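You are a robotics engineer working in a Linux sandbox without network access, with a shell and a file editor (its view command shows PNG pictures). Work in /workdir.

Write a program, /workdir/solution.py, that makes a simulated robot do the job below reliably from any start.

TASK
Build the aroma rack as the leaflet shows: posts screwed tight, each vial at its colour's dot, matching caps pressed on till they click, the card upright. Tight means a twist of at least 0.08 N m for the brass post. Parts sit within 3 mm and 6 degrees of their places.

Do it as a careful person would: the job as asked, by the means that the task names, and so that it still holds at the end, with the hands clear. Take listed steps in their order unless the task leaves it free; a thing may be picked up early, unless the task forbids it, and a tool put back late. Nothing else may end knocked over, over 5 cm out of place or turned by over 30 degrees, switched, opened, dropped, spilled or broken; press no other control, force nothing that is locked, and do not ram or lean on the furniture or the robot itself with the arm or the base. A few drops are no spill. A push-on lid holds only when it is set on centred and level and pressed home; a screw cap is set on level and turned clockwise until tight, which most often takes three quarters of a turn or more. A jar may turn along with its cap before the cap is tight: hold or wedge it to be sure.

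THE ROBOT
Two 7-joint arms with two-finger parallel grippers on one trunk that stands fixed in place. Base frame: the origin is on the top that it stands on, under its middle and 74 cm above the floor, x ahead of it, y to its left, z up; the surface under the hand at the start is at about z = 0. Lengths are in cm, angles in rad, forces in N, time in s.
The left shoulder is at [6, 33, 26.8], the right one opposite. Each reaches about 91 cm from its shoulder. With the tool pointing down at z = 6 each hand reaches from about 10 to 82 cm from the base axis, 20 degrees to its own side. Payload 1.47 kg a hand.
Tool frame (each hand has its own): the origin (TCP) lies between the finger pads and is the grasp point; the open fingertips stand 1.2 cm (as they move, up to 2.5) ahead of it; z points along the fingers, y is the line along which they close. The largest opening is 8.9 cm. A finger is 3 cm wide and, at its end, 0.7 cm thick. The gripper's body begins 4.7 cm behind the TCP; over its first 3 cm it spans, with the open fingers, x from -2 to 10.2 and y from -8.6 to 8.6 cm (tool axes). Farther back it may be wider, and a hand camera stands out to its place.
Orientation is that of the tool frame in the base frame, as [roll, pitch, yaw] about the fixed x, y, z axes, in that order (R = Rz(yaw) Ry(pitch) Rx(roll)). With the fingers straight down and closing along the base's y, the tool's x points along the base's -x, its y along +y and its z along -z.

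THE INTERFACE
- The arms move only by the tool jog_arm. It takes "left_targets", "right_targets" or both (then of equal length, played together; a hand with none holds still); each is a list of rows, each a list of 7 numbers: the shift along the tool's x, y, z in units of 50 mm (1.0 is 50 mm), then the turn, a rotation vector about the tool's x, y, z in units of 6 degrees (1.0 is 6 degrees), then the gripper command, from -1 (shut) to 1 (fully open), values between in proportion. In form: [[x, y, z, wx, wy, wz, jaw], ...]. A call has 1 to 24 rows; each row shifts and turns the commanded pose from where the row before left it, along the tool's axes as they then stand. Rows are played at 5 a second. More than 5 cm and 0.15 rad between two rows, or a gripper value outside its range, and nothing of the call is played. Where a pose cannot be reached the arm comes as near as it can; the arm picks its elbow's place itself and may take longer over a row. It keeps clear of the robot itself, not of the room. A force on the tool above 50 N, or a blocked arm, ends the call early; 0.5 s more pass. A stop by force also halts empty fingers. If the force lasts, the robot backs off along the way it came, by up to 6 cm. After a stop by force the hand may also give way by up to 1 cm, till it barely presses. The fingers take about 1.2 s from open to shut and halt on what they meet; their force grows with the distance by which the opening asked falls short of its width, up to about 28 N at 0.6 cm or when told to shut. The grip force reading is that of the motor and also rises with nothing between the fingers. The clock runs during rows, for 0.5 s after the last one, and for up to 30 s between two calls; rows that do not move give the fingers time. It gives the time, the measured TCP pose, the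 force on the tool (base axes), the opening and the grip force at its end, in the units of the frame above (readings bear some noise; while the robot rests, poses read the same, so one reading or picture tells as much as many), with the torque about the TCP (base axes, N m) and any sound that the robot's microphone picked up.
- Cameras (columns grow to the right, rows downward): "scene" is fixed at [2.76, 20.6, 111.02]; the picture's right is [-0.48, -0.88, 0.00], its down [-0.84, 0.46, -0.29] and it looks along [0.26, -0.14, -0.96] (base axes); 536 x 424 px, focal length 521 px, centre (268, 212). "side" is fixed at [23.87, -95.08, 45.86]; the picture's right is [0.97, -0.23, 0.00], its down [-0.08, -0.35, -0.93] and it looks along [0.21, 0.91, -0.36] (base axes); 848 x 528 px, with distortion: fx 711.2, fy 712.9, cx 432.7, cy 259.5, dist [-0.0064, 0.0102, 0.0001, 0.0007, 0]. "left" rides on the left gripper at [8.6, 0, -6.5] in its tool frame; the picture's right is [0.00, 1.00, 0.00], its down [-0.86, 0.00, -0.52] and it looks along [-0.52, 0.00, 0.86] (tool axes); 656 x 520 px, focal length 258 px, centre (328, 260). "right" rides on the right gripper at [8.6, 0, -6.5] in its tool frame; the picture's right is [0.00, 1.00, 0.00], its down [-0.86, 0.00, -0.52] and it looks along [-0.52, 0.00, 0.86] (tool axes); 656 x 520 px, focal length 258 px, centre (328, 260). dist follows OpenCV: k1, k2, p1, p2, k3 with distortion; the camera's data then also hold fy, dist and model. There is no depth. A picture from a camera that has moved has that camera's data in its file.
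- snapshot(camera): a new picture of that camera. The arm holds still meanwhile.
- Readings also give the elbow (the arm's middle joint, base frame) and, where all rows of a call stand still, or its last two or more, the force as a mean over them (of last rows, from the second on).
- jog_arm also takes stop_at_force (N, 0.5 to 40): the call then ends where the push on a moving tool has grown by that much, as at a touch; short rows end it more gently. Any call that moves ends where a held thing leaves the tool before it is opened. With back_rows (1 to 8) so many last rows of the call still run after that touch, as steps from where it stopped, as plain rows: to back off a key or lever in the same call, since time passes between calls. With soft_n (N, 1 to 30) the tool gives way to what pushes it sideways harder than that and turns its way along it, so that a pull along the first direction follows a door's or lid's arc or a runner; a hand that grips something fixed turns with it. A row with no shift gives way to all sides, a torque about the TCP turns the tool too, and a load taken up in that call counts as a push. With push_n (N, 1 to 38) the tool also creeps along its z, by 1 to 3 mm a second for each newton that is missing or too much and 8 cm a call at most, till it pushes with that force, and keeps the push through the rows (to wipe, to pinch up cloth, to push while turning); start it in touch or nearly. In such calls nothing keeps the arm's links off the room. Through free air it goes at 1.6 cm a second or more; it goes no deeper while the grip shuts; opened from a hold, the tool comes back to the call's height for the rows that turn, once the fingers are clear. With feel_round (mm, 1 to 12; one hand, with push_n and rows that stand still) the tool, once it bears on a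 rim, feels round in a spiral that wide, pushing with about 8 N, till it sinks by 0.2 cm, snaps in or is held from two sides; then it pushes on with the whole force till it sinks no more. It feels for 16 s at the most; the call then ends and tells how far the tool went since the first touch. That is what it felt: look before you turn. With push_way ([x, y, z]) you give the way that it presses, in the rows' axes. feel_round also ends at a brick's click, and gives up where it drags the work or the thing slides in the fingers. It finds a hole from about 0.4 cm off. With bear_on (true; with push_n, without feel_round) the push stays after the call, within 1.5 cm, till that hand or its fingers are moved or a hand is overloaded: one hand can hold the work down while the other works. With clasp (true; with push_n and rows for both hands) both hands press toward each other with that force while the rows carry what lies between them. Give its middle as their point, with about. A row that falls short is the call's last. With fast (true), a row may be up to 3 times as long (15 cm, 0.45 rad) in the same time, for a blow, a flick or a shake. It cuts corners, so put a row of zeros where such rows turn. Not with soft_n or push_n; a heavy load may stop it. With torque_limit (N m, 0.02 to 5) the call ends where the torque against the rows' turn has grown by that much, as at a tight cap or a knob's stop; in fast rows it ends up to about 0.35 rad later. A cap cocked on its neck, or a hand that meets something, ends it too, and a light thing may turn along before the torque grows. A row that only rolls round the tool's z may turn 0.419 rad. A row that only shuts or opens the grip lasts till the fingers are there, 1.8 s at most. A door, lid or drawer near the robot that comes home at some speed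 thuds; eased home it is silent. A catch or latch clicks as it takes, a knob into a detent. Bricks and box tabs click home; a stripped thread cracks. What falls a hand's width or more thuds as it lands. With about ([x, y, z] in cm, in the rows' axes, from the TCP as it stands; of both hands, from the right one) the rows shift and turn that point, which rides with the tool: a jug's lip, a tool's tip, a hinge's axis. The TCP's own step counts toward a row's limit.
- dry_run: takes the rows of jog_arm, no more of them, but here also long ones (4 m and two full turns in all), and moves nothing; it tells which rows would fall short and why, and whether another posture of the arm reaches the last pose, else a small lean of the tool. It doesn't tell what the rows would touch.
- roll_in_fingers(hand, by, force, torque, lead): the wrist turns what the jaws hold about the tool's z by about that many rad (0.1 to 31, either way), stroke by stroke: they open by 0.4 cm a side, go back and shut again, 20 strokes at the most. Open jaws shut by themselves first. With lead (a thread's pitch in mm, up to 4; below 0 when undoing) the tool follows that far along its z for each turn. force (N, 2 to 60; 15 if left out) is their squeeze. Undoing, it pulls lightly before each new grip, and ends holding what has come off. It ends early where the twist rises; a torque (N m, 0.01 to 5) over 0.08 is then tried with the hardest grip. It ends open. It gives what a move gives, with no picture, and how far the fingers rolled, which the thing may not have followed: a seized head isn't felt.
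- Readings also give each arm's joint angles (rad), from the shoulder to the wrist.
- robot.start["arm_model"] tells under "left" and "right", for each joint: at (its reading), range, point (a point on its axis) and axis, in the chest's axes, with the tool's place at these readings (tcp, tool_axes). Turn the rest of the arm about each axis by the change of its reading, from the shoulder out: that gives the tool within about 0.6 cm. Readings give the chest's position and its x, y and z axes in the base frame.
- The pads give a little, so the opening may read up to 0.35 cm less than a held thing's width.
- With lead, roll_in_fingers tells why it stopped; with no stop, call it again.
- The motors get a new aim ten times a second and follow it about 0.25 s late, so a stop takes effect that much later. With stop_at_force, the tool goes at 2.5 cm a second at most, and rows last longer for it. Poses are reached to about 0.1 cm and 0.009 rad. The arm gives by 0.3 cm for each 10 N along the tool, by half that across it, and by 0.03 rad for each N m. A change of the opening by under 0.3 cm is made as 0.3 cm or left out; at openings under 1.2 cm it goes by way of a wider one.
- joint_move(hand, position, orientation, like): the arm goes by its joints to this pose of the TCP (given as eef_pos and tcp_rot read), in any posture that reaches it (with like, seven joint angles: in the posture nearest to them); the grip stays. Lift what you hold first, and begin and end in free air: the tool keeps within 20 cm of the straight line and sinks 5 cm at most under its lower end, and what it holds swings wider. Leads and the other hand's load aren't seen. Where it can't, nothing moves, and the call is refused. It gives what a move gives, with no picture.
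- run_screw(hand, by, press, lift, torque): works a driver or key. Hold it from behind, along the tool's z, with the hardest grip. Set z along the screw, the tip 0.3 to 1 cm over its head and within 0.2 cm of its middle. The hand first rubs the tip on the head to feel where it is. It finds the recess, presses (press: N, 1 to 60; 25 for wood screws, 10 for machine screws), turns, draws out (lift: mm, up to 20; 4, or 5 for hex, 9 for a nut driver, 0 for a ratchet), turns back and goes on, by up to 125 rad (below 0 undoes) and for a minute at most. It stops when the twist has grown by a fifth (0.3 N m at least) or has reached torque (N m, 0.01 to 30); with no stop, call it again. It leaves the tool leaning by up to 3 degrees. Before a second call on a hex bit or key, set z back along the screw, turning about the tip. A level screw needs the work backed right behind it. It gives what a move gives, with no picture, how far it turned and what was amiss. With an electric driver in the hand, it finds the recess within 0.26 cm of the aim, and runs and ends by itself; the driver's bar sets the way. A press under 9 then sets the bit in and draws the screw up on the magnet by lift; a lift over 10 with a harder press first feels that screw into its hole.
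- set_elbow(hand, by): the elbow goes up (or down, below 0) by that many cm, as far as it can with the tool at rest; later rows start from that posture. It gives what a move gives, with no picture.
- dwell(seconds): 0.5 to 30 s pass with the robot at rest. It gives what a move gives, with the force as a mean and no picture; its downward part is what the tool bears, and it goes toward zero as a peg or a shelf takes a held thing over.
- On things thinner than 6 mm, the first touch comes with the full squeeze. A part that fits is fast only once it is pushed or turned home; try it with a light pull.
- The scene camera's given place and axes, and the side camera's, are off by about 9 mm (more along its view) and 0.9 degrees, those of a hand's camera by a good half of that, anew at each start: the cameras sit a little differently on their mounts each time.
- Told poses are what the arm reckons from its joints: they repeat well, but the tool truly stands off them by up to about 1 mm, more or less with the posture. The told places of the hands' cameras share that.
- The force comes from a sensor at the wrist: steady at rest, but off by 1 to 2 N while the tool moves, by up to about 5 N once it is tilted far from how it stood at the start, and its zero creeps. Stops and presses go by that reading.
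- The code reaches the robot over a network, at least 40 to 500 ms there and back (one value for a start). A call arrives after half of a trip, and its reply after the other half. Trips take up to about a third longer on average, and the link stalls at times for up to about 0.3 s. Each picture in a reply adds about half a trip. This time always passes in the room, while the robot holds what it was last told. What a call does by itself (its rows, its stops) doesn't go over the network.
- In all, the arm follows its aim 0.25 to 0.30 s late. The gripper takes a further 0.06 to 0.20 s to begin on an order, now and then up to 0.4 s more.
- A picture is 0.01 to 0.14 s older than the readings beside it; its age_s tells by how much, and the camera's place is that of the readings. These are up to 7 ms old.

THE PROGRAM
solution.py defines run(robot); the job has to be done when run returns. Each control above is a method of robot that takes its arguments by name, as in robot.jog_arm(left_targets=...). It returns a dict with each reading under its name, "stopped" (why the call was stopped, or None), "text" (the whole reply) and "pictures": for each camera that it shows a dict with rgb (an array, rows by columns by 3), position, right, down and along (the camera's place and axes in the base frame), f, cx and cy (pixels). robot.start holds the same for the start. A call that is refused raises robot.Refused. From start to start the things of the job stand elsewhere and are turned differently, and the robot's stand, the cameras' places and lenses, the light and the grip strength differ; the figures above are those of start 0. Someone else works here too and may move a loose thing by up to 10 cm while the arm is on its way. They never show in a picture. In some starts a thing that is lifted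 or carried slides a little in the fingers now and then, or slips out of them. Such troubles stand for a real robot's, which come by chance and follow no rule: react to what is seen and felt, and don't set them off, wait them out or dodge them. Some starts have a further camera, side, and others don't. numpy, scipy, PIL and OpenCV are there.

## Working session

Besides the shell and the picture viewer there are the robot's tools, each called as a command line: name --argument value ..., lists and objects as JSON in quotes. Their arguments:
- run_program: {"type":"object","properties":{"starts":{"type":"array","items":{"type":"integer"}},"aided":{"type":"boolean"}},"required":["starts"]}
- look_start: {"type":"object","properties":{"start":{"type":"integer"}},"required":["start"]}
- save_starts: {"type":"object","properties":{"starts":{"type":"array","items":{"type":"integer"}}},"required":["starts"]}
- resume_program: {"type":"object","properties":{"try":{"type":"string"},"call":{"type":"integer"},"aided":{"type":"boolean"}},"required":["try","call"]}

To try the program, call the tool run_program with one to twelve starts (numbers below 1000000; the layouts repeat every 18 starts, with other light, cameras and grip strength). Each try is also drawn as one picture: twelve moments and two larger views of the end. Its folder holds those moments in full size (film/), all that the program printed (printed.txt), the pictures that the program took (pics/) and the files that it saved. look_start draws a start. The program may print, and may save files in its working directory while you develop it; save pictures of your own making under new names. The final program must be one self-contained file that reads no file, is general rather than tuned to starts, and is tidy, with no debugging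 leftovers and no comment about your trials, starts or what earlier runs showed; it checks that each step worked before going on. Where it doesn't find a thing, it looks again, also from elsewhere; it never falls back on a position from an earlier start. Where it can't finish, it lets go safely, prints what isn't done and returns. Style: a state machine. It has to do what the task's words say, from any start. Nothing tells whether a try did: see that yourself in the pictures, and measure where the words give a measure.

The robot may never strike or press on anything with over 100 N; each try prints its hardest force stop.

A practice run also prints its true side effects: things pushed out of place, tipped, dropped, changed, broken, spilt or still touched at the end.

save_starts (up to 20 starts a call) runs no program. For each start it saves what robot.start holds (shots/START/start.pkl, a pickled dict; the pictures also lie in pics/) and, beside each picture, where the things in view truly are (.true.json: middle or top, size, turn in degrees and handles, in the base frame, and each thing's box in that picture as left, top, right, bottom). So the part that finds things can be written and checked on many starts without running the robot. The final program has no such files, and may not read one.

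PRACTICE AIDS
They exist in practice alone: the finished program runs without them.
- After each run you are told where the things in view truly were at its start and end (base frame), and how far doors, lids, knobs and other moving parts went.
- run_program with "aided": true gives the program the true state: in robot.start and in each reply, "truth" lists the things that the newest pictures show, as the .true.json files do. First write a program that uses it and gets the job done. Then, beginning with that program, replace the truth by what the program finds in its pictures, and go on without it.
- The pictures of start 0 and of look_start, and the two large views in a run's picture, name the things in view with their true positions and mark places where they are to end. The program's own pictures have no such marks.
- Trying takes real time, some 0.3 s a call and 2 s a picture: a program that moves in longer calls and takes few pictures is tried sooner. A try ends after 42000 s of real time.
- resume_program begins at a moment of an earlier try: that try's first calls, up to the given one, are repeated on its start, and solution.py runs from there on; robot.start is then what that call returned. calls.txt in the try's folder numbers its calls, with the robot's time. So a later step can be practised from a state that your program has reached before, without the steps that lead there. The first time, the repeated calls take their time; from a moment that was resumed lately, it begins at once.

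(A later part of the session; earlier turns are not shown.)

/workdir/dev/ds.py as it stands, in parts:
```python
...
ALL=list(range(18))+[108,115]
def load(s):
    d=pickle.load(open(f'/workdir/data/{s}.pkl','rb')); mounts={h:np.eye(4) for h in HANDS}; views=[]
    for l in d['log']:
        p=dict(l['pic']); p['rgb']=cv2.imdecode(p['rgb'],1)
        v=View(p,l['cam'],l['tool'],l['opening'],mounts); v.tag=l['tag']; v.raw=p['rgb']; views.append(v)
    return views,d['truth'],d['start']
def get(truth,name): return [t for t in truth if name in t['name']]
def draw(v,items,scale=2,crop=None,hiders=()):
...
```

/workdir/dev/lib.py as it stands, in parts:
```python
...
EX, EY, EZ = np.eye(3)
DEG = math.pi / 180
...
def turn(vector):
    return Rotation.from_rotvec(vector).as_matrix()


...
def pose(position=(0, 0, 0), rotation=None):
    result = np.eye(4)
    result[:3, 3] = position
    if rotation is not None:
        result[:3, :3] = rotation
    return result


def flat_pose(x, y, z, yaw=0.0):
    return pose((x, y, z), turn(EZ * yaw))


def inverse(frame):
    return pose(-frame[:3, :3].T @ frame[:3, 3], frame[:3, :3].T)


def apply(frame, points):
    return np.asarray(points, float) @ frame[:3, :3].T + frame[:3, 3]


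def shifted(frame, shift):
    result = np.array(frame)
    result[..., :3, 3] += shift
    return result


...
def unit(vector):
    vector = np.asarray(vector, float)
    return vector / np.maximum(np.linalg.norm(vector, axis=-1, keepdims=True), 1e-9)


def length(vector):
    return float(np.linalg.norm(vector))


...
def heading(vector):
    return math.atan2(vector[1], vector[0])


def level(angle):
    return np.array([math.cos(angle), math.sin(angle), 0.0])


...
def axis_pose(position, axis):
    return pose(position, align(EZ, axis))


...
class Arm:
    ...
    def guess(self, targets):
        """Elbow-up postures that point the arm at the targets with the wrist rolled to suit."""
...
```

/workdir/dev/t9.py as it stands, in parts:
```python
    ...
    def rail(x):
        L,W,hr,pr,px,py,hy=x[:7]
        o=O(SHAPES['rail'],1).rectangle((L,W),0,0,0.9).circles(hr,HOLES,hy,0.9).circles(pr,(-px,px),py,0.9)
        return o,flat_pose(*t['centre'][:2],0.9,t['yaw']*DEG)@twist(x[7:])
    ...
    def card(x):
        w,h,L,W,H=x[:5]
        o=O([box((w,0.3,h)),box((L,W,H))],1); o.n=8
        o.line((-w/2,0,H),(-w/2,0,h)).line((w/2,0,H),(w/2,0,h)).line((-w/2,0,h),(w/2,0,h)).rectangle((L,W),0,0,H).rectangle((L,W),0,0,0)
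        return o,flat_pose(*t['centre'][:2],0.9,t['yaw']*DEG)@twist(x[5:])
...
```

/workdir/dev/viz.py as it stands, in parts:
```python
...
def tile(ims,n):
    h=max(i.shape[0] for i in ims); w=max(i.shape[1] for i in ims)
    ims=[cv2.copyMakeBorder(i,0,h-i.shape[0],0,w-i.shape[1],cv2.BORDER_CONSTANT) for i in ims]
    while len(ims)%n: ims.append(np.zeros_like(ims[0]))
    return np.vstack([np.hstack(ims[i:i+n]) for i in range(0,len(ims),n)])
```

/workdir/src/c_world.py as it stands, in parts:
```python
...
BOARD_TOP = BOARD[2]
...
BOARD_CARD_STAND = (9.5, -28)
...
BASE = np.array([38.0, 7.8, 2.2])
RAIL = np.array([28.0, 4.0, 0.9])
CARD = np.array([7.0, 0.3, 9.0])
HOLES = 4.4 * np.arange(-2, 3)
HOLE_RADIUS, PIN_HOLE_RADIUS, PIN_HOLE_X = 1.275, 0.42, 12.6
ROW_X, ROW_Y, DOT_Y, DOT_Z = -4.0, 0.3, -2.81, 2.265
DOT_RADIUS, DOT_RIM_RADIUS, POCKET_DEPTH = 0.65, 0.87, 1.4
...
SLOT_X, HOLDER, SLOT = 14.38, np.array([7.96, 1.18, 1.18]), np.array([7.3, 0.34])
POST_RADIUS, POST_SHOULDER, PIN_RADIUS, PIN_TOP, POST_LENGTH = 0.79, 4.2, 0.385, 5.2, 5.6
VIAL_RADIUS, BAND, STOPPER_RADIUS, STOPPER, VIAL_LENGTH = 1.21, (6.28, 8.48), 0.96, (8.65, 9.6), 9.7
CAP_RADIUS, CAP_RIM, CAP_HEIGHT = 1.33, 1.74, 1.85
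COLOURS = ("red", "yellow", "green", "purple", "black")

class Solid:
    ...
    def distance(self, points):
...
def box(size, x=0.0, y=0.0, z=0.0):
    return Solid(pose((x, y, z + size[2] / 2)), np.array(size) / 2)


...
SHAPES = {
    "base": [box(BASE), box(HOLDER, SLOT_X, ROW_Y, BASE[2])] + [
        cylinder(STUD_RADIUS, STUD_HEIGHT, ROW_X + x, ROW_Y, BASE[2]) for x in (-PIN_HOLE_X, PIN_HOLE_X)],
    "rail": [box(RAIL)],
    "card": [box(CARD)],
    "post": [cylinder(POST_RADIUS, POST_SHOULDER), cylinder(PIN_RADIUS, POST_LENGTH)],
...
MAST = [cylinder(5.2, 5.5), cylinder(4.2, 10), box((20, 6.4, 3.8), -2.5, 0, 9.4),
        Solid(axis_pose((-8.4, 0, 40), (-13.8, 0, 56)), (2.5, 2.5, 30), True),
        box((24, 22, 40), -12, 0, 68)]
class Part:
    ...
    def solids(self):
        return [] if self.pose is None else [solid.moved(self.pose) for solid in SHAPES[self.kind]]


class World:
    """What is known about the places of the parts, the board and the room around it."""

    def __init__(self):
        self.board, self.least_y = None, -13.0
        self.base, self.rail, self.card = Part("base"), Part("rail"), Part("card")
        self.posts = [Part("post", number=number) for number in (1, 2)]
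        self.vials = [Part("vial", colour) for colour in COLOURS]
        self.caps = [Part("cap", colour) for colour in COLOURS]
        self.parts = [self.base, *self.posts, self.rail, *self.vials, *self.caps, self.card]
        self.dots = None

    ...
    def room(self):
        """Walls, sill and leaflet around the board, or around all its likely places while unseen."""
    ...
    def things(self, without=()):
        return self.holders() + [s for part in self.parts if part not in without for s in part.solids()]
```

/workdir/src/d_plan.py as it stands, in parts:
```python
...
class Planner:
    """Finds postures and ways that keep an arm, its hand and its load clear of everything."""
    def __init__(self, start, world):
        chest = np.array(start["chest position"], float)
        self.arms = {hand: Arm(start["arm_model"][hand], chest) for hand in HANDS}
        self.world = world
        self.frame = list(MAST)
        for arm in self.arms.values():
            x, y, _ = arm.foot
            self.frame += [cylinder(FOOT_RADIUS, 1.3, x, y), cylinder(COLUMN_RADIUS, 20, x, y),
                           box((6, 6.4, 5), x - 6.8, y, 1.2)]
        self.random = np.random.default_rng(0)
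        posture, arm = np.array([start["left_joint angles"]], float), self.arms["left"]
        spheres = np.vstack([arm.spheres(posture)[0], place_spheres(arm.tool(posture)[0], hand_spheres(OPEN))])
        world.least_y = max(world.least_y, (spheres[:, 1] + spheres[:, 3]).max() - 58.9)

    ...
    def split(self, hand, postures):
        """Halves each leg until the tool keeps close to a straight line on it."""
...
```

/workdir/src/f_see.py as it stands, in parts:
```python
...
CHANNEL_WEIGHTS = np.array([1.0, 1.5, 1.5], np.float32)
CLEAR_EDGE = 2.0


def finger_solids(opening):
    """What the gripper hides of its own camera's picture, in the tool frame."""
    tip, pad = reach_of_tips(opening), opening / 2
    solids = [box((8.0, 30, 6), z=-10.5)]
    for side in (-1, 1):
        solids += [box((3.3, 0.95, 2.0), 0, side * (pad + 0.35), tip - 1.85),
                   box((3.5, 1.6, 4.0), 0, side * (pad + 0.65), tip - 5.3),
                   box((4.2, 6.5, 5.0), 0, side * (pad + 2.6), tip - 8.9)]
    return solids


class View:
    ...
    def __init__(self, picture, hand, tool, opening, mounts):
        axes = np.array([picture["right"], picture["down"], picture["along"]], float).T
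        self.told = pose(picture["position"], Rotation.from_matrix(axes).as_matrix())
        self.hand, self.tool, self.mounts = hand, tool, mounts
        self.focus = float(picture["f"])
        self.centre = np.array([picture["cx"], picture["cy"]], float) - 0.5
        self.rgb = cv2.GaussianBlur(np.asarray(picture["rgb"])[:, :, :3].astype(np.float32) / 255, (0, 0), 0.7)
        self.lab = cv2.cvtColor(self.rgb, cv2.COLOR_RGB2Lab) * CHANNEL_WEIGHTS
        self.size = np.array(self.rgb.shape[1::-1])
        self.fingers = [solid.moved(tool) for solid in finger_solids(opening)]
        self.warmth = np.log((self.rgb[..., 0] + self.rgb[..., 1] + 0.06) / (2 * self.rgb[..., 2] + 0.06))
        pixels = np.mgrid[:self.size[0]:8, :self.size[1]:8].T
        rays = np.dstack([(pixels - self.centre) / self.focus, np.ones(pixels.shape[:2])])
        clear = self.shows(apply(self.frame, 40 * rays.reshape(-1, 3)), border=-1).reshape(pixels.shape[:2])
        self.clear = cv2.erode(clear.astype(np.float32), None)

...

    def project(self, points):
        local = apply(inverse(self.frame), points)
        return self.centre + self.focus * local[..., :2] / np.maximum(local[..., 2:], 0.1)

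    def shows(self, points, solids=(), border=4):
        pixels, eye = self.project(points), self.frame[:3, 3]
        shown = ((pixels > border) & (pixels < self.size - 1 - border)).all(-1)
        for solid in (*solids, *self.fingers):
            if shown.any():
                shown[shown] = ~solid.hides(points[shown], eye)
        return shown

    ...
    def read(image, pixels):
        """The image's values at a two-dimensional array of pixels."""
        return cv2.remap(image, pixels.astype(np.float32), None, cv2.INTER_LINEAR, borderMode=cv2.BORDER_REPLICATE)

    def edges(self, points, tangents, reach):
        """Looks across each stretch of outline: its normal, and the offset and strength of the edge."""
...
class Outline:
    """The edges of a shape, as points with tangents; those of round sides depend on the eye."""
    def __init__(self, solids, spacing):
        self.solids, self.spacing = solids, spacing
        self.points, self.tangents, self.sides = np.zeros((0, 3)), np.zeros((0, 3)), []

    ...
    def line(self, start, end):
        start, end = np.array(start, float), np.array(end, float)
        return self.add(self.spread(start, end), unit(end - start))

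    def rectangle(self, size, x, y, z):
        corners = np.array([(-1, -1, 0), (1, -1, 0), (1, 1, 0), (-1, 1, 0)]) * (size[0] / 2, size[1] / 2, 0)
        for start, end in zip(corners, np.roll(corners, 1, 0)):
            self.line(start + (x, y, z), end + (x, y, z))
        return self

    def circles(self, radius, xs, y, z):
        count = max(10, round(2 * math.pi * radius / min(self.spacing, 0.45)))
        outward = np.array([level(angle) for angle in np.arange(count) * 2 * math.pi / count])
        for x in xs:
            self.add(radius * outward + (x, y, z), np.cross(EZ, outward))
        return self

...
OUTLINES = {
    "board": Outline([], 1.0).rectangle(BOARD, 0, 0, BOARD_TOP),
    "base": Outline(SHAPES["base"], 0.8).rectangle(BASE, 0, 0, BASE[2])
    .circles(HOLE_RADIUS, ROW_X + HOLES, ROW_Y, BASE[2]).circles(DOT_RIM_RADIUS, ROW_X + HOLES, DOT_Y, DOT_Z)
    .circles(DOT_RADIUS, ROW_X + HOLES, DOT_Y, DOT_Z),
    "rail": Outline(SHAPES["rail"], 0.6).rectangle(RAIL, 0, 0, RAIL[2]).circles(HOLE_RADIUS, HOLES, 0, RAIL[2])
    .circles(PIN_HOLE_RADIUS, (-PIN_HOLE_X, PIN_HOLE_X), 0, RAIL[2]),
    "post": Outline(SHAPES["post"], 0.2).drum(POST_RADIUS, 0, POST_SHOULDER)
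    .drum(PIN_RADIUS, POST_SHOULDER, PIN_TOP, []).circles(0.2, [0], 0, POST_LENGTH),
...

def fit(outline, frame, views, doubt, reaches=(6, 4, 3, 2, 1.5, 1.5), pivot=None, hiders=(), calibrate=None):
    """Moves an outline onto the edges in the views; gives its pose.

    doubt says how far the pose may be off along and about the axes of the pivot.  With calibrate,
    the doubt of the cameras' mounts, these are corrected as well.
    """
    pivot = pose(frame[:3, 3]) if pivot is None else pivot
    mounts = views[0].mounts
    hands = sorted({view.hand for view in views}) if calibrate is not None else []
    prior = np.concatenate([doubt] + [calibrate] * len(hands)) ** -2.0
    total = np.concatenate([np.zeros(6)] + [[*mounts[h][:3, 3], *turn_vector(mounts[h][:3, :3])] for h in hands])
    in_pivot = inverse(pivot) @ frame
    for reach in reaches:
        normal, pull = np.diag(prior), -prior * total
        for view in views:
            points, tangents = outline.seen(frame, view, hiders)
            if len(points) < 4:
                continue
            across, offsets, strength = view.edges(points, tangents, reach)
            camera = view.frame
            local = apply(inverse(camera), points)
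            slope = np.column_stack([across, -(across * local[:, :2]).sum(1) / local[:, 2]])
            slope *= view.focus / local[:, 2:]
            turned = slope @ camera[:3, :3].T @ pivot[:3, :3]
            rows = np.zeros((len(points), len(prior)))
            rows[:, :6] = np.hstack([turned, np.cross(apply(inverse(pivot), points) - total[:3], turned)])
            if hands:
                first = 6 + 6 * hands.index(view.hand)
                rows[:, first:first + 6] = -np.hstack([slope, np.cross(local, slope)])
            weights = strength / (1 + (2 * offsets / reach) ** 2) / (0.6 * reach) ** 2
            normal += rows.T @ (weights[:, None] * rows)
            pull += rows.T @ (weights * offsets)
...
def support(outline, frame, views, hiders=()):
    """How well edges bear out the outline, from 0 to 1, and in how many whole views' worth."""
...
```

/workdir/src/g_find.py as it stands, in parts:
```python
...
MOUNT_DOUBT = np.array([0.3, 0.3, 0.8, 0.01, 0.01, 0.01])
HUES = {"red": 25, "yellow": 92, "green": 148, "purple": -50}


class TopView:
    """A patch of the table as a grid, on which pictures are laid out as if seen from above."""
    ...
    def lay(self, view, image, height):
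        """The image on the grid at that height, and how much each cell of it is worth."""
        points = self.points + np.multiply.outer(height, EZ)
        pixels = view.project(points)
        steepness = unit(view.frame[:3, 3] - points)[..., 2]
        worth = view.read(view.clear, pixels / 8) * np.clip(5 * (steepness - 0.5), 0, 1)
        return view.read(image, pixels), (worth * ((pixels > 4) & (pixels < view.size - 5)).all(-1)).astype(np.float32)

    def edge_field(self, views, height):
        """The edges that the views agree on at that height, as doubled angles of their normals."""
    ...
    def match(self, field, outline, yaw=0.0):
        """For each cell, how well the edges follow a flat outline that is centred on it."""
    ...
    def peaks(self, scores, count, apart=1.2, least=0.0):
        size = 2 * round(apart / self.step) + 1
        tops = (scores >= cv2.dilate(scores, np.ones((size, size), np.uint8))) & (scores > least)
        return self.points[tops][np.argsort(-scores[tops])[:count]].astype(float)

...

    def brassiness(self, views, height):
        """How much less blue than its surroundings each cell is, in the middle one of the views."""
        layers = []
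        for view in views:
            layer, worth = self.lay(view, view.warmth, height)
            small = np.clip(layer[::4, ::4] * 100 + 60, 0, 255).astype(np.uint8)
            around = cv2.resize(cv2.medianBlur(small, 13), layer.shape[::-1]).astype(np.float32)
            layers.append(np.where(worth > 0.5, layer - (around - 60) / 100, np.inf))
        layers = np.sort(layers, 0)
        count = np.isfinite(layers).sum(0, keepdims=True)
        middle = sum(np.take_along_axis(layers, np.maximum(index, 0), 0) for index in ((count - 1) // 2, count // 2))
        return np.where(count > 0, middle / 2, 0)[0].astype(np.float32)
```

View /workdir/v/a.png

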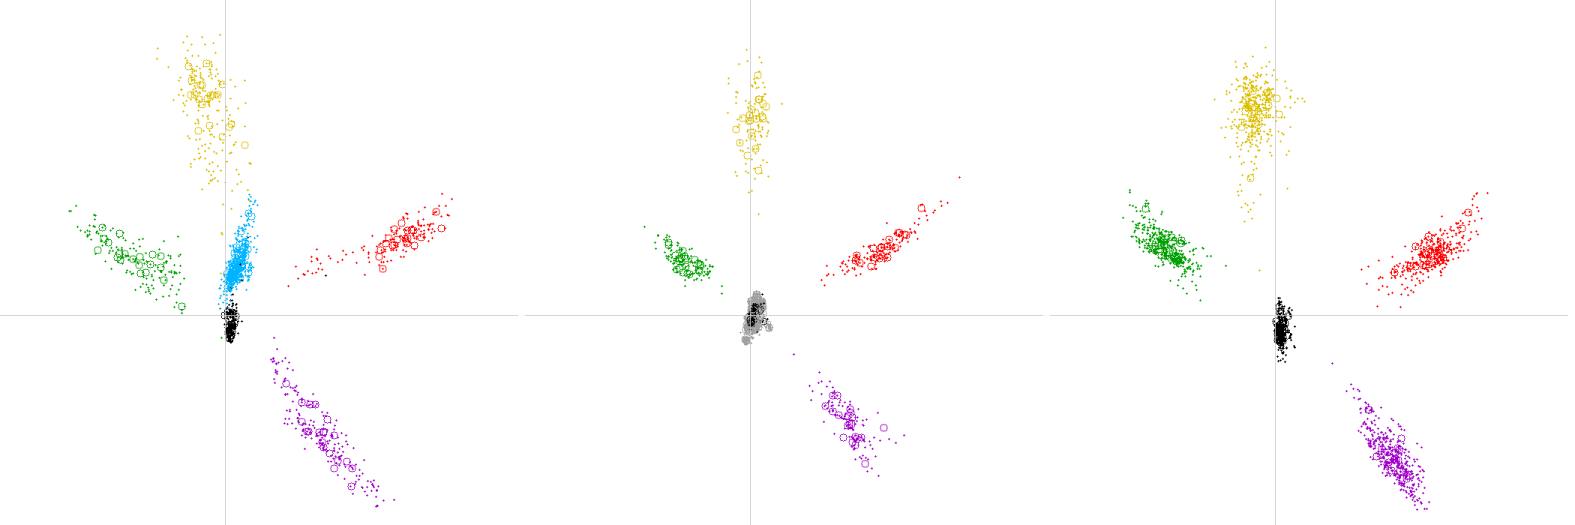

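```bash
cd /workdir && python - <<'EOF'
p='src/f_see.py'; s=open(p).read()
s=s.replace('''        self.warmth = np.log((self.rgb[..., 0] + self.rgb[..., 1] + 0.06) / (2 * self.rgb[..., 2] + 0.06))
''','')
s=s.replace('''    def project(self, points):''','''    def likeness(self, colour):
        """How much each pixel looks like the colour, from 0 to 1."""
        light, a, b = cv2.split(self.lab / CHANNEL_WEIGHTS)
        if colour == "brass":
            warmth = np.log((self.rgb[..., 0] + self.rgb[..., 1] + 0.06) / (2 * self.rgb[..., 2] + 0.06))
            usual = np.median(warmth[::8, ::8][(self.clear > 0) & (b[::8, ::8] > np.percentile(b[::8, ::8], 30))])
            terms = [(warmth - usual - 0.12) / 0.3, (b - 1.3 * np.abs(a)) / 5]
        elif colour == "black":
            terms = [(7 - b) / 4, (b + 14) / 4, (8 - np.abs(a)) / 4, (62 - light) / 15]
        else:
            hue, least = HUES[colour]
            cos, sin = math.cos(hue * DEG), math.sin(hue * DEG)
            terms = [(a * cos + b * sin - 1.5 * np.abs(b * cos - a * sin) - least) / 10]
        return np.clip(np.min(terms, 0), 0, 1)

    def project(self, points):''')
s=s.replace('''CLEAR_EDGE = 2.0
''','''CLEAR_EDGE = 2.0
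# Each colour's hue in degrees, and the chroma from which it stands out from wood and board.
HUES = {"red": (23, 9), "yellow": (93, 24), "green": (150, 3), "purple": (-50, 6)}
''')
s=s.replace("reaches=(6, 4, 3, 2, 1.5, 1.5), pivot","reaches=NEAR, pivot")
s=s.replace('''def finger_solids''','''# How far, in cm, one round after the other of a fit looks for edges.
CLOSE = (0.15, 0.1, 0.06, 0.05, 0.05)
NEAR = (0.4, 0.3, 0.2) + CLOSE
WIDE = (1.2, 1.0, 0.8, 0.6, 0.5) + NEAR


def finger_solids''').replace("\n\n\n# How far","\n# How far")
s=s.replace('''    for reach in reaches:
        normal''','''    for distance in reaches:
        normal''')
s=s.replace('''            across, offsets, strength = view.edges(points, tangents, reach)
            camera = view.frame
            local = apply(inverse(camera), points)
''','''            camera = view.frame
            local = apply(inverse(camera), points)
            reach = float(np.clip(distance * view.focus / local[:, 2].mean(), 1.5, 20))
            across, offsets, strength = view.edges(points, tangents, reach)
''')
s=s.replace('''    "post": Outline(''','''    "card": Outline(SHAPES["card"], 0.3).rectangle(CARD, 0, 0, CARD[2]).uprights(CARD),
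    "post": Outline(''')
s=s.replace('''    def circles(self''','''    def uprights(self, size):
        for x, y in itertools.product((-size[0] / 2, size[0] / 2), (-size[1] / 2, size[1] / 2)):
            self.line((x, y, 0), (x, y, size[2]))
        return self.rectangle(size, 0, 0, 0)

    def circles(self''')
s=s.replace('''    .circles(DOT_RADIUS, ROW_X + HOLES, DOT_Y, DOT_Z),''','''    .circles(DOT_RADIUS, ROW_X + HOLES, DOT_Y, DOT_Z).rectangle(HOLDER, SLOT_X, ROW_Y, BASE[2] + HOLDER[2]),''')
open(p,'w').write(s)

p='src/g_find.py'; s=open(p).read()
s=s.replace('''HUES = {"red": 25, "yellow": 92, "green": 148, "purple": -50}
''','''# Radius, lower and upper end of the coloured stretch of the round parts.
PAINTED = {"post": (POST_RADIUS, 0, POST_SHOULDER), "vial": (VIAL_RADIUS, *BAND), "cap": (CAP_RADIUS, 0, CAP_RIM)}
''')
s=s[:s.index('    def brassiness')]+'''    def colour_map(self, views, colour, height):
        """How much the views agree on seeing the colour at that height over each cell."""
        layers = [self.lay(view, view.likeness(colour), height) for view in views]
        return sum(layer * worth for layer, worth in layers) / np.maximum(sum(w for _, w in layers), 0.7)


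def patch_around(point, reach):
    return TopView(point[:2] - reach, point[:2] + reach)


def middle_of(part, frame=None):
    frame = part.pose if frame is None else frame
    return apply(frame, EZ * HEIGHTS[part.kind] / 2)


def nearest_views(views, point, count, hiders=()):
    views = [view for view in views if view.shows(point[None], hiders, 12)[0]]
    return sorted(views, key=lambda view: length(view.frame[:3, 3] - point))[:count]


def doubt_of(shift, rise, lean, spin):
    return np.array([shift, shift, rise, lean, lean, spin])


def fit_lying(outline, frame, middle, views, reaches, hiders=(), rise=0.3, lean=0.15):
    """Fits a round part that lies on its side, or leans on a low edge."""
    pivot = flat_pose(*middle, heading(frame[:3, 2]))
    return fit(outline, frame, views, np.array([0.6, 0.6, rise, 1e-3, lean, 0.25]), reaches, pivot, hiders)


def colour_share(part, frame, views, hiders=(), colour=None):
    """How much of the part's coloured stretch has its colour, if the part were at that pose."""
    radius, low, high = PAINTED[part.kind]
    outward = np.array([level(angle) for angle in np.arange(16) * math.pi / 8])
    shares = np.array([0.2, 0.4, 0.6, 0.8])
    points = (radius * outward + np.multiply.outer(low + shares * (high - low), EZ)[:, None]).reshape(-1, 3)
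    normals = np.tile(outward, (4, 1))
    if part.kind == "cap":
        points = np.vstack([points, 0.8 * outward + high * EZ, 0.8 * outward])
        normals = np.vstack([normals, np.tile(EZ, (16, 1)), np.tile(-EZ, (16, 1))])
    points, normals, found = apply(frame, points), normals @ frame[:3, :3].T, []
    for view in views:
        shown = view.shows(points, hiders) & ((unit(view.frame[:3, 3] - points) * normals).sum(1) > 0.25)
        if shown.any():
            image = view.likeness(colour or part.colour or "brass")
            found += list(view.read(image, view.project(points[shown])[None])[0])
    return float(np.mean(found)) if len(found) >= 4 else 0.0


def find_board(views):
    top, outline = TopView(step=0.25), OUTLINES["board"]
    field = top.edge_field(views, BOARD_TOP)
    likely = (np.abs(top.points[..., 0] - 33) < 14) & (np.abs(top.points[..., 1]) < 22)
    scores = {yaw: top.match(field, outline, yaw) * likely for yaw in np.arange(-6, 6.1, 0.5) * DEG}
    yaw = max(scores, key=lambda angle: scores[angle].max())
    frame = flat_pose(*top.points.reshape(-1, 3)[scores[yaw].argmax()], yaw)
    frame = fit(outline, frame, views, doubt_of(0.5, 1e-3, 1e-4, 0.01))
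    return frame if support(outline, frame, views)[0] > 0.15 else None


def find_base(views, top):
    """Looks in each view by itself, so that the cameras need not be calibrated yet."""
    guesses, outline = [], OUTLINES["base"]
    for view in views:
        field = top.edge_field([view], BASE[2] + 0.5)
        combs = [(top.rings(field, HOLE_RADIUS), 0.0), (top.rings(field, 0.8), DOT_Y - ROW_Y)]
        guesses += [(score, frame, view) for score, frame in top.rows(combs, 2, np.arange(0, 360, 1.0) * DEG)]
    found = []
    for _, frame, view in sorted(guesses, key=lambda guess: -guess[0])[:5]:
        frame = fit(outline, frame @ pose((-ROW_X, -ROW_Y, 0.5)), [view], doubt_of(1.0, 0.6, 0.06, 0.05))
        score, amount = support(outline, frame, [view])
        if score > 0.45 and amount > 0.4 and dot_colours(frame, [view]):
            found.append((score * min(amount, 0.8), frame))
    return max(found, key=lambda entry: entry[0])[1] if found else None


def dot_colours(base, views):
    """The colours of the dots, from the plain end of the base to its card slot; None if unclear."""
    ring = np.array([0.35 * level(angle) for angle in range(6)])
    points = apply(base, (ring + np.array([(ROW_X + x, DOT_Y, DOT_Z) for x in HOLES])[:, None]).reshape(-1, 3))
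    table = np.zeros((5, 5))
    for view in views:
        shown = view.shows(points)
        for index, colour in enumerate(COLOURS):
            values = view.read(view.likeness(colour), view.project(points)[None])[0] * shown
            table[:, index] += values.reshape(5, -1).mean(1)
    rows, columns = linear_sum_assignment(-table)
    return [COLOURS[index] for index in columns] if np.sort(table[rows, columns])[1] > 0.4 else None


def find_rail(views, world, top):
    outline, hiders, found = OUTLINES["rail"], world.things([world.rail]), []
    taken = np.any([s.distance(top.points + 1.5 * EZ) < 0.2 for s in world.base.solids()] or [False], 0)
    for floor in (BOARD_TOP, 0.4, 0.0):
        rings = top.rings(top.edge_field(views, floor + RAIL[2]), HOLE_RADIUS) * ~taken
        for _, frame in top.rows([(rings, 0.0)], 2, np.arange(0, 180, 1.0) * DEG):
            near = nearest_views(views, frame[:3, 3], 5) or views
            frame = fit(outline, shifted(frame, floor * EZ), near, doubt_of(1.0, 0.4, 0.05, 0.05), hiders=hiders)
            score, amount = support(outline, frame, near, hiders)
            found.append((score * min(1, amount / 0.6), frame))
    score, frame = max(found, key=lambda entry: entry[0], default=(0, None))
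    return frame if score > 0.45 else None


def find_card(views, world):
    """Looks for the card where it stands in its stand."""
    frame = world.board @ flat_pose(*BOARD_CARD_STAND, BOARD_TOP, -math.pi / 2)
    hiders, near = world.things([world.card]), nearest_views(views, apply(frame, 7 * EZ), 4)
    if not near:
        return None
    frame = fit(OUTLINES["card"], frame, near, doubt_of(0.3, 0.02, 0.03, 0.03), hiders=hiders)
    return frame if support(OUTLINES["card"], frame, near, hiders)[0] > 0.35 else None


def lying_guesses(part, top, scores, spot):
    """Poses on its side that put the part's coloured stretch on the coloured patch at the spot."""
    radius, low, high = PAINTED[part.kind]
    half = (high - low) / 2
    inside = [(x, y) for x in np.linspace(0.2 - half, half - 0.2, 6) for y in (0.2 - radius, radius - 0.2)]
    around = [(x, 1.75 * y) for x, y in inside] + [(-half - 0.4, y) for y in (-0.5, 0, 0.5)]
    if part.kind == "post":
        inside += [(half + x, 0) for x in (0.4, 0.9)]
    offsets = np.mgrid[-1.5:1.51:0.15, -1.5:1.51:0.15].reshape(2, -1).T
    guesses = []
    for yaw in np.arange(0, 360, 12) * DEG:
        spin = turn(EZ * yaw)[:2, :2].T
        fits = [top.read(scores, spot[:2] + offsets[:, None] + np.array(p) @ spin).mean(1) for p in (inside, around)]
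        fits = fits[0] - 0.6 * fits[1]
        middle = spot + (*offsets[fits.argmax()], 0)
        guesses.append((fits.max(), axis_pose(middle - (low + half) * level(yaw), level(yaw)), middle))
    best = max(guess[0] for guess in guesses)
    return [guess[1:] for guess in guesses if guess[0] > best - 0.12]


def find_round(part, views, world, top, lying, others=()):
    """Places at which a post, vial or cap stands or lies: (score, pose), the best first."""
    outline, (radius, low, high) = OUTLINES[part.kind], PAINTED[part.kind]
    hiders = world.things([part, *others])
    parts = [s for p in world.parts if p is not part and p not in others for s in p.solids()]
    height = radius if lying else (low + high) / 2
    scores = top.colour_map(views, part.colour or "brass", world.floor(top.points) + height)
    found, tried = [], 0
    for spot in top.peaks(cv2.GaussianBlur(scores, (0, 0), 0.7 / top.step), 30, 1.0, 0.15):
        spot[2] = world.floor(spot) + height
        blocked = min(solid.distance(spot) for solid in parts + world.room() + world.frame) < 0.3
        near = nearest_views(views, spot, 4)
        if blocked or not near:
            continue
        if lying:
            frames = [fit_lying(outline, frame, middle, near[:3], NEAR[1:6], hiders)
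                      for frame, middle in lying_guesses(part, top, scores, spot)]
            frame = max(frames, key=lambda f: support(outline, f, near, hiders)[0])
            frame = fit_lying(outline, frame, middle_of(part, frame), near, CLOSE, hiders)
        else:
            frame = pose(spot - height * EZ)
            frame = fit(outline, frame, near, doubt_of(0.8, 0.02, 0.01, 1e-3), (0.6, 0.5) + NEAR, hiders=hiders)
        score, amount = support(outline, frame, near, hiders)
        found.append((score * min(1, amount / 0.4) * min(1, colour_share(part, frame, near, hiders) / 0.5), frame))
        tried += 1
        if tried == 7:
            break
    return sorted(found, key=lambda entry: -entry[0])
'''
open(p,'w').write(s)
p='src/c_world.py'; s=open(p).read()
s=s.replace('''COLOURS = (''','''HEIGHTS = {"base": BASE[2], "rail": RAIL[2], "card": CARD[2], "post": POST_LENGTH, "vial": VIAL_LENGTH,
           "cap": CAP_HEIGHT}
COLOURS = (''')
s=s.replace('''    def __init__(self):
        self.board, self.least_y = None, -13.0
''','''    def __init__(self):
        self.board, self.least_y, self.frame = None, -13.0, list(MAST)
''')
open(p,'w').write(s)
p='src/d_plan.py'; s=open(p).read()
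s=s.replace("        self.frame = list(MAST)\n","").replace("            self.frame += [cyl","            world.frame += [cyl").replace("                           box((6, 6.4, 5)","                            box((6, 6.4, 5)").replace("self.frame","self.world.frame")
open(p,'w').write(s)
EOF
dev/build.sh dev/p4.py; cat > dev/t13.py <<'EOF'
from ds import *
names=dict(zip(COLOURS,('cherry','lemon','mint','violet','pepper')))
ims=[]
for s in (map(int,sys.argv[1:]) if len(sys.argv)>1 else ALL):
    allv,truth,start=load(s); views=[v for v in allv if v.tag=='survey']; w=World(); Planner(start,w); t0=time.time()
    def err(p,name):
        if p.pose is None: return 'NONE'
        c=middle_of(p)+(0,0,0.6*(p.kind=='base')); return min(length(c-t['centre']) for t in get(truth,name)).__round__(2)
    right=[v for v in views if v.hand=='right']
    b0=find_board(right); bt=get(truth,'board')[0]
    F=find_base(views,TopView())
    w.base.pose=fit(OUTLINES['base'],F,allv,doubt_of(1,0.6,0.06,0.05),WIDE,calibrate=MOUNT_DOUBT)
    w.board=find_board(views); t1=time.time()
    top=TopView()
    w.rail.pose=find_rail(views,w,top); w.card.pose=find_card(views,w)
    print(s,'board0',b0[:2,3]-bt['centre'][:2],'board',w.board[:2,3]-bt['centre'][:2],'base',err(w.base,'base'),dot_colours(w.base.pose,allv)==list(COLOURS),'rail',err(w.rail,'rail'),'card',err(w.card,'card'),round(t1-t0),round(time.time()-t1))
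    out=[];t1=time.time()
    for p in w.vials+w.caps:
        f=find_round(p,views,w,top,False); p.pose=f[0][1] if f else None
        out.append(f"{err(p,names[p.colour] if p.kind=='vial' else p.colour)} ({' '.join('%.2f'%x[0] for x in f[:2])})")
    print('    ',' '.join(out),round(time.time()-t1)); t1=time.time()
    f=sorted(find_round(w.posts[0],views,w,top,True,w.posts)+find_round(w.posts[0],views,w,top,False,w.posts),key=lambda e:-e[0])
    print('    posts',[(round(float(x[0]),2),min(length(middle_of(w.posts[0],x[1])-t['centre']) for t in get(truth,'post')).__round__(2),round(math.degrees(math.acos(x[1][2,2])))) for x in f[:5]],[t['tilt'] for t in get(truth,'post')],round(time.time()-t1))
    for x in f[:2]:
        c=middle_of(w.posts[0],x[1]); ims.append(draw(nearest_views(views,c,1)[0],[(OUTLINES['post'],x[1])],3,(c,196)))
cv2.imwrite('/workdir/v/a.png',tile(ims,10))
EOF
cd dev; python t13.py 0 4 6 7 13
```

```text
0 board0 [ -0.59 -20.99] board [-0.04  0.09] base 0.06 True rail 0.03 card 0.05 4 4
     0.35 (0.36 0.08) 0.07 (0.69 0.05) 0.08 (0.72 0.04) 0.34 (0.34 0.07) 101.31 (0.13 0.12) 0.06 (0.88 0.00) 0.07 (0.86 0.00) 0.05 (0.88 0.00) 0.08 (0.89 0.13) 0.07 (0.84 0.29) 11
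    posts [(0.76, 0.07, 90), (0.71, 0.07, 1), (0.34, 2.83, 95), (0.28, 1.71, 1), (0.17, 7.69, 0)] [90, 0] 6
4 board0 [-0.3  -0.21] board [-0.04 -0.09] base 0.06 True rail 0.1 card 0.09 4 4
     0.81 (0.35 0.05) 0.8 (0.33 0.09) 0.58 (0.22 0.05) 0.07 (0.63 0.00) 92.63 (0.07 0.07) 0.15 (0.87 0.00) 0.09 (0.87 0.00) 0.12 (0.79) 0.15 (0.82 0.00) 81.73 (0.22 0.20) 9
    posts [(0.71, 0.14, 88), (0.54, 0.13, 90), (0.29, 2.09, 0), (0.21, 49.88, 83), (0.2, 12.59, 0)] [90, 90] 4
6 board0 [-0.47 -0.51] board [-0.02 -0.02] base 0.08 True rail 0.14 card 0.07 4 4
     0.22 (0.42 0.16) 0.85 (0.23 0.12) 0.06 (0.52 0.07) 0.61 (0.33 0.02) NONE () 0.09 (0.88 0.00) 0.08 (0.90 0.00) 0.1 (0.87 0.00) 0.09 (0.86 0.01) 99.12 (0.12 0.11) 10
    posts [(0.79, 0.12, 89), (0.69, 0.03, 1), (0.33, 2.0, 1), (0.18, 2.36, 100), (0.14, 8.79, 0)] [0, 90] 7
7 board0 [0.16 0.25] board [-0.06 -0.07] base 0.13 True rail 0.17 card 0.1 4 4
     0.1 (0.71 0.08) 0.75 (0.24 0.05) 0.14 (0.69 0.05) 0.07 (0.80 0.04) 28.52 (0.03 0.03) 0.12 (0.84) 0.13 (0.80 0.00) 0.15 (0.83 0.00) 0.16 (0.87 0.00) NONE () 10
    posts [(0.76, 0.16, 90), (0.64, 0.16, 89), (0.27, 2.02, 0), (0.24, 17.81, 0), (0.11, 2.25, 0)] [90, 90] 4
13 board0 [ 0.28 -0.69] board [ 0.06 -0.01] base 0.09 True rail 0.07 card 0.08 3 4
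     57.83 (0.05 0.05) 55.67 (0.06 0.04) 56.61 (0.05 0.03) 56.9 (0.06 0.02) 95.23 (0.19 0.13) 59.42 (0.05) 0.07 (0.90 0.08) 0.08 (0.87 0.00) 0.05 (0.88 0.07) 49.25 (0.22 0.22) 9
    posts [(0.83, 0.12, 90), (0.31, 0.28, 86), (0.31, 6.46, 0), (0.3, 2.19, 1), (0.28, 2.1, 1)] [90, 90] 6
```

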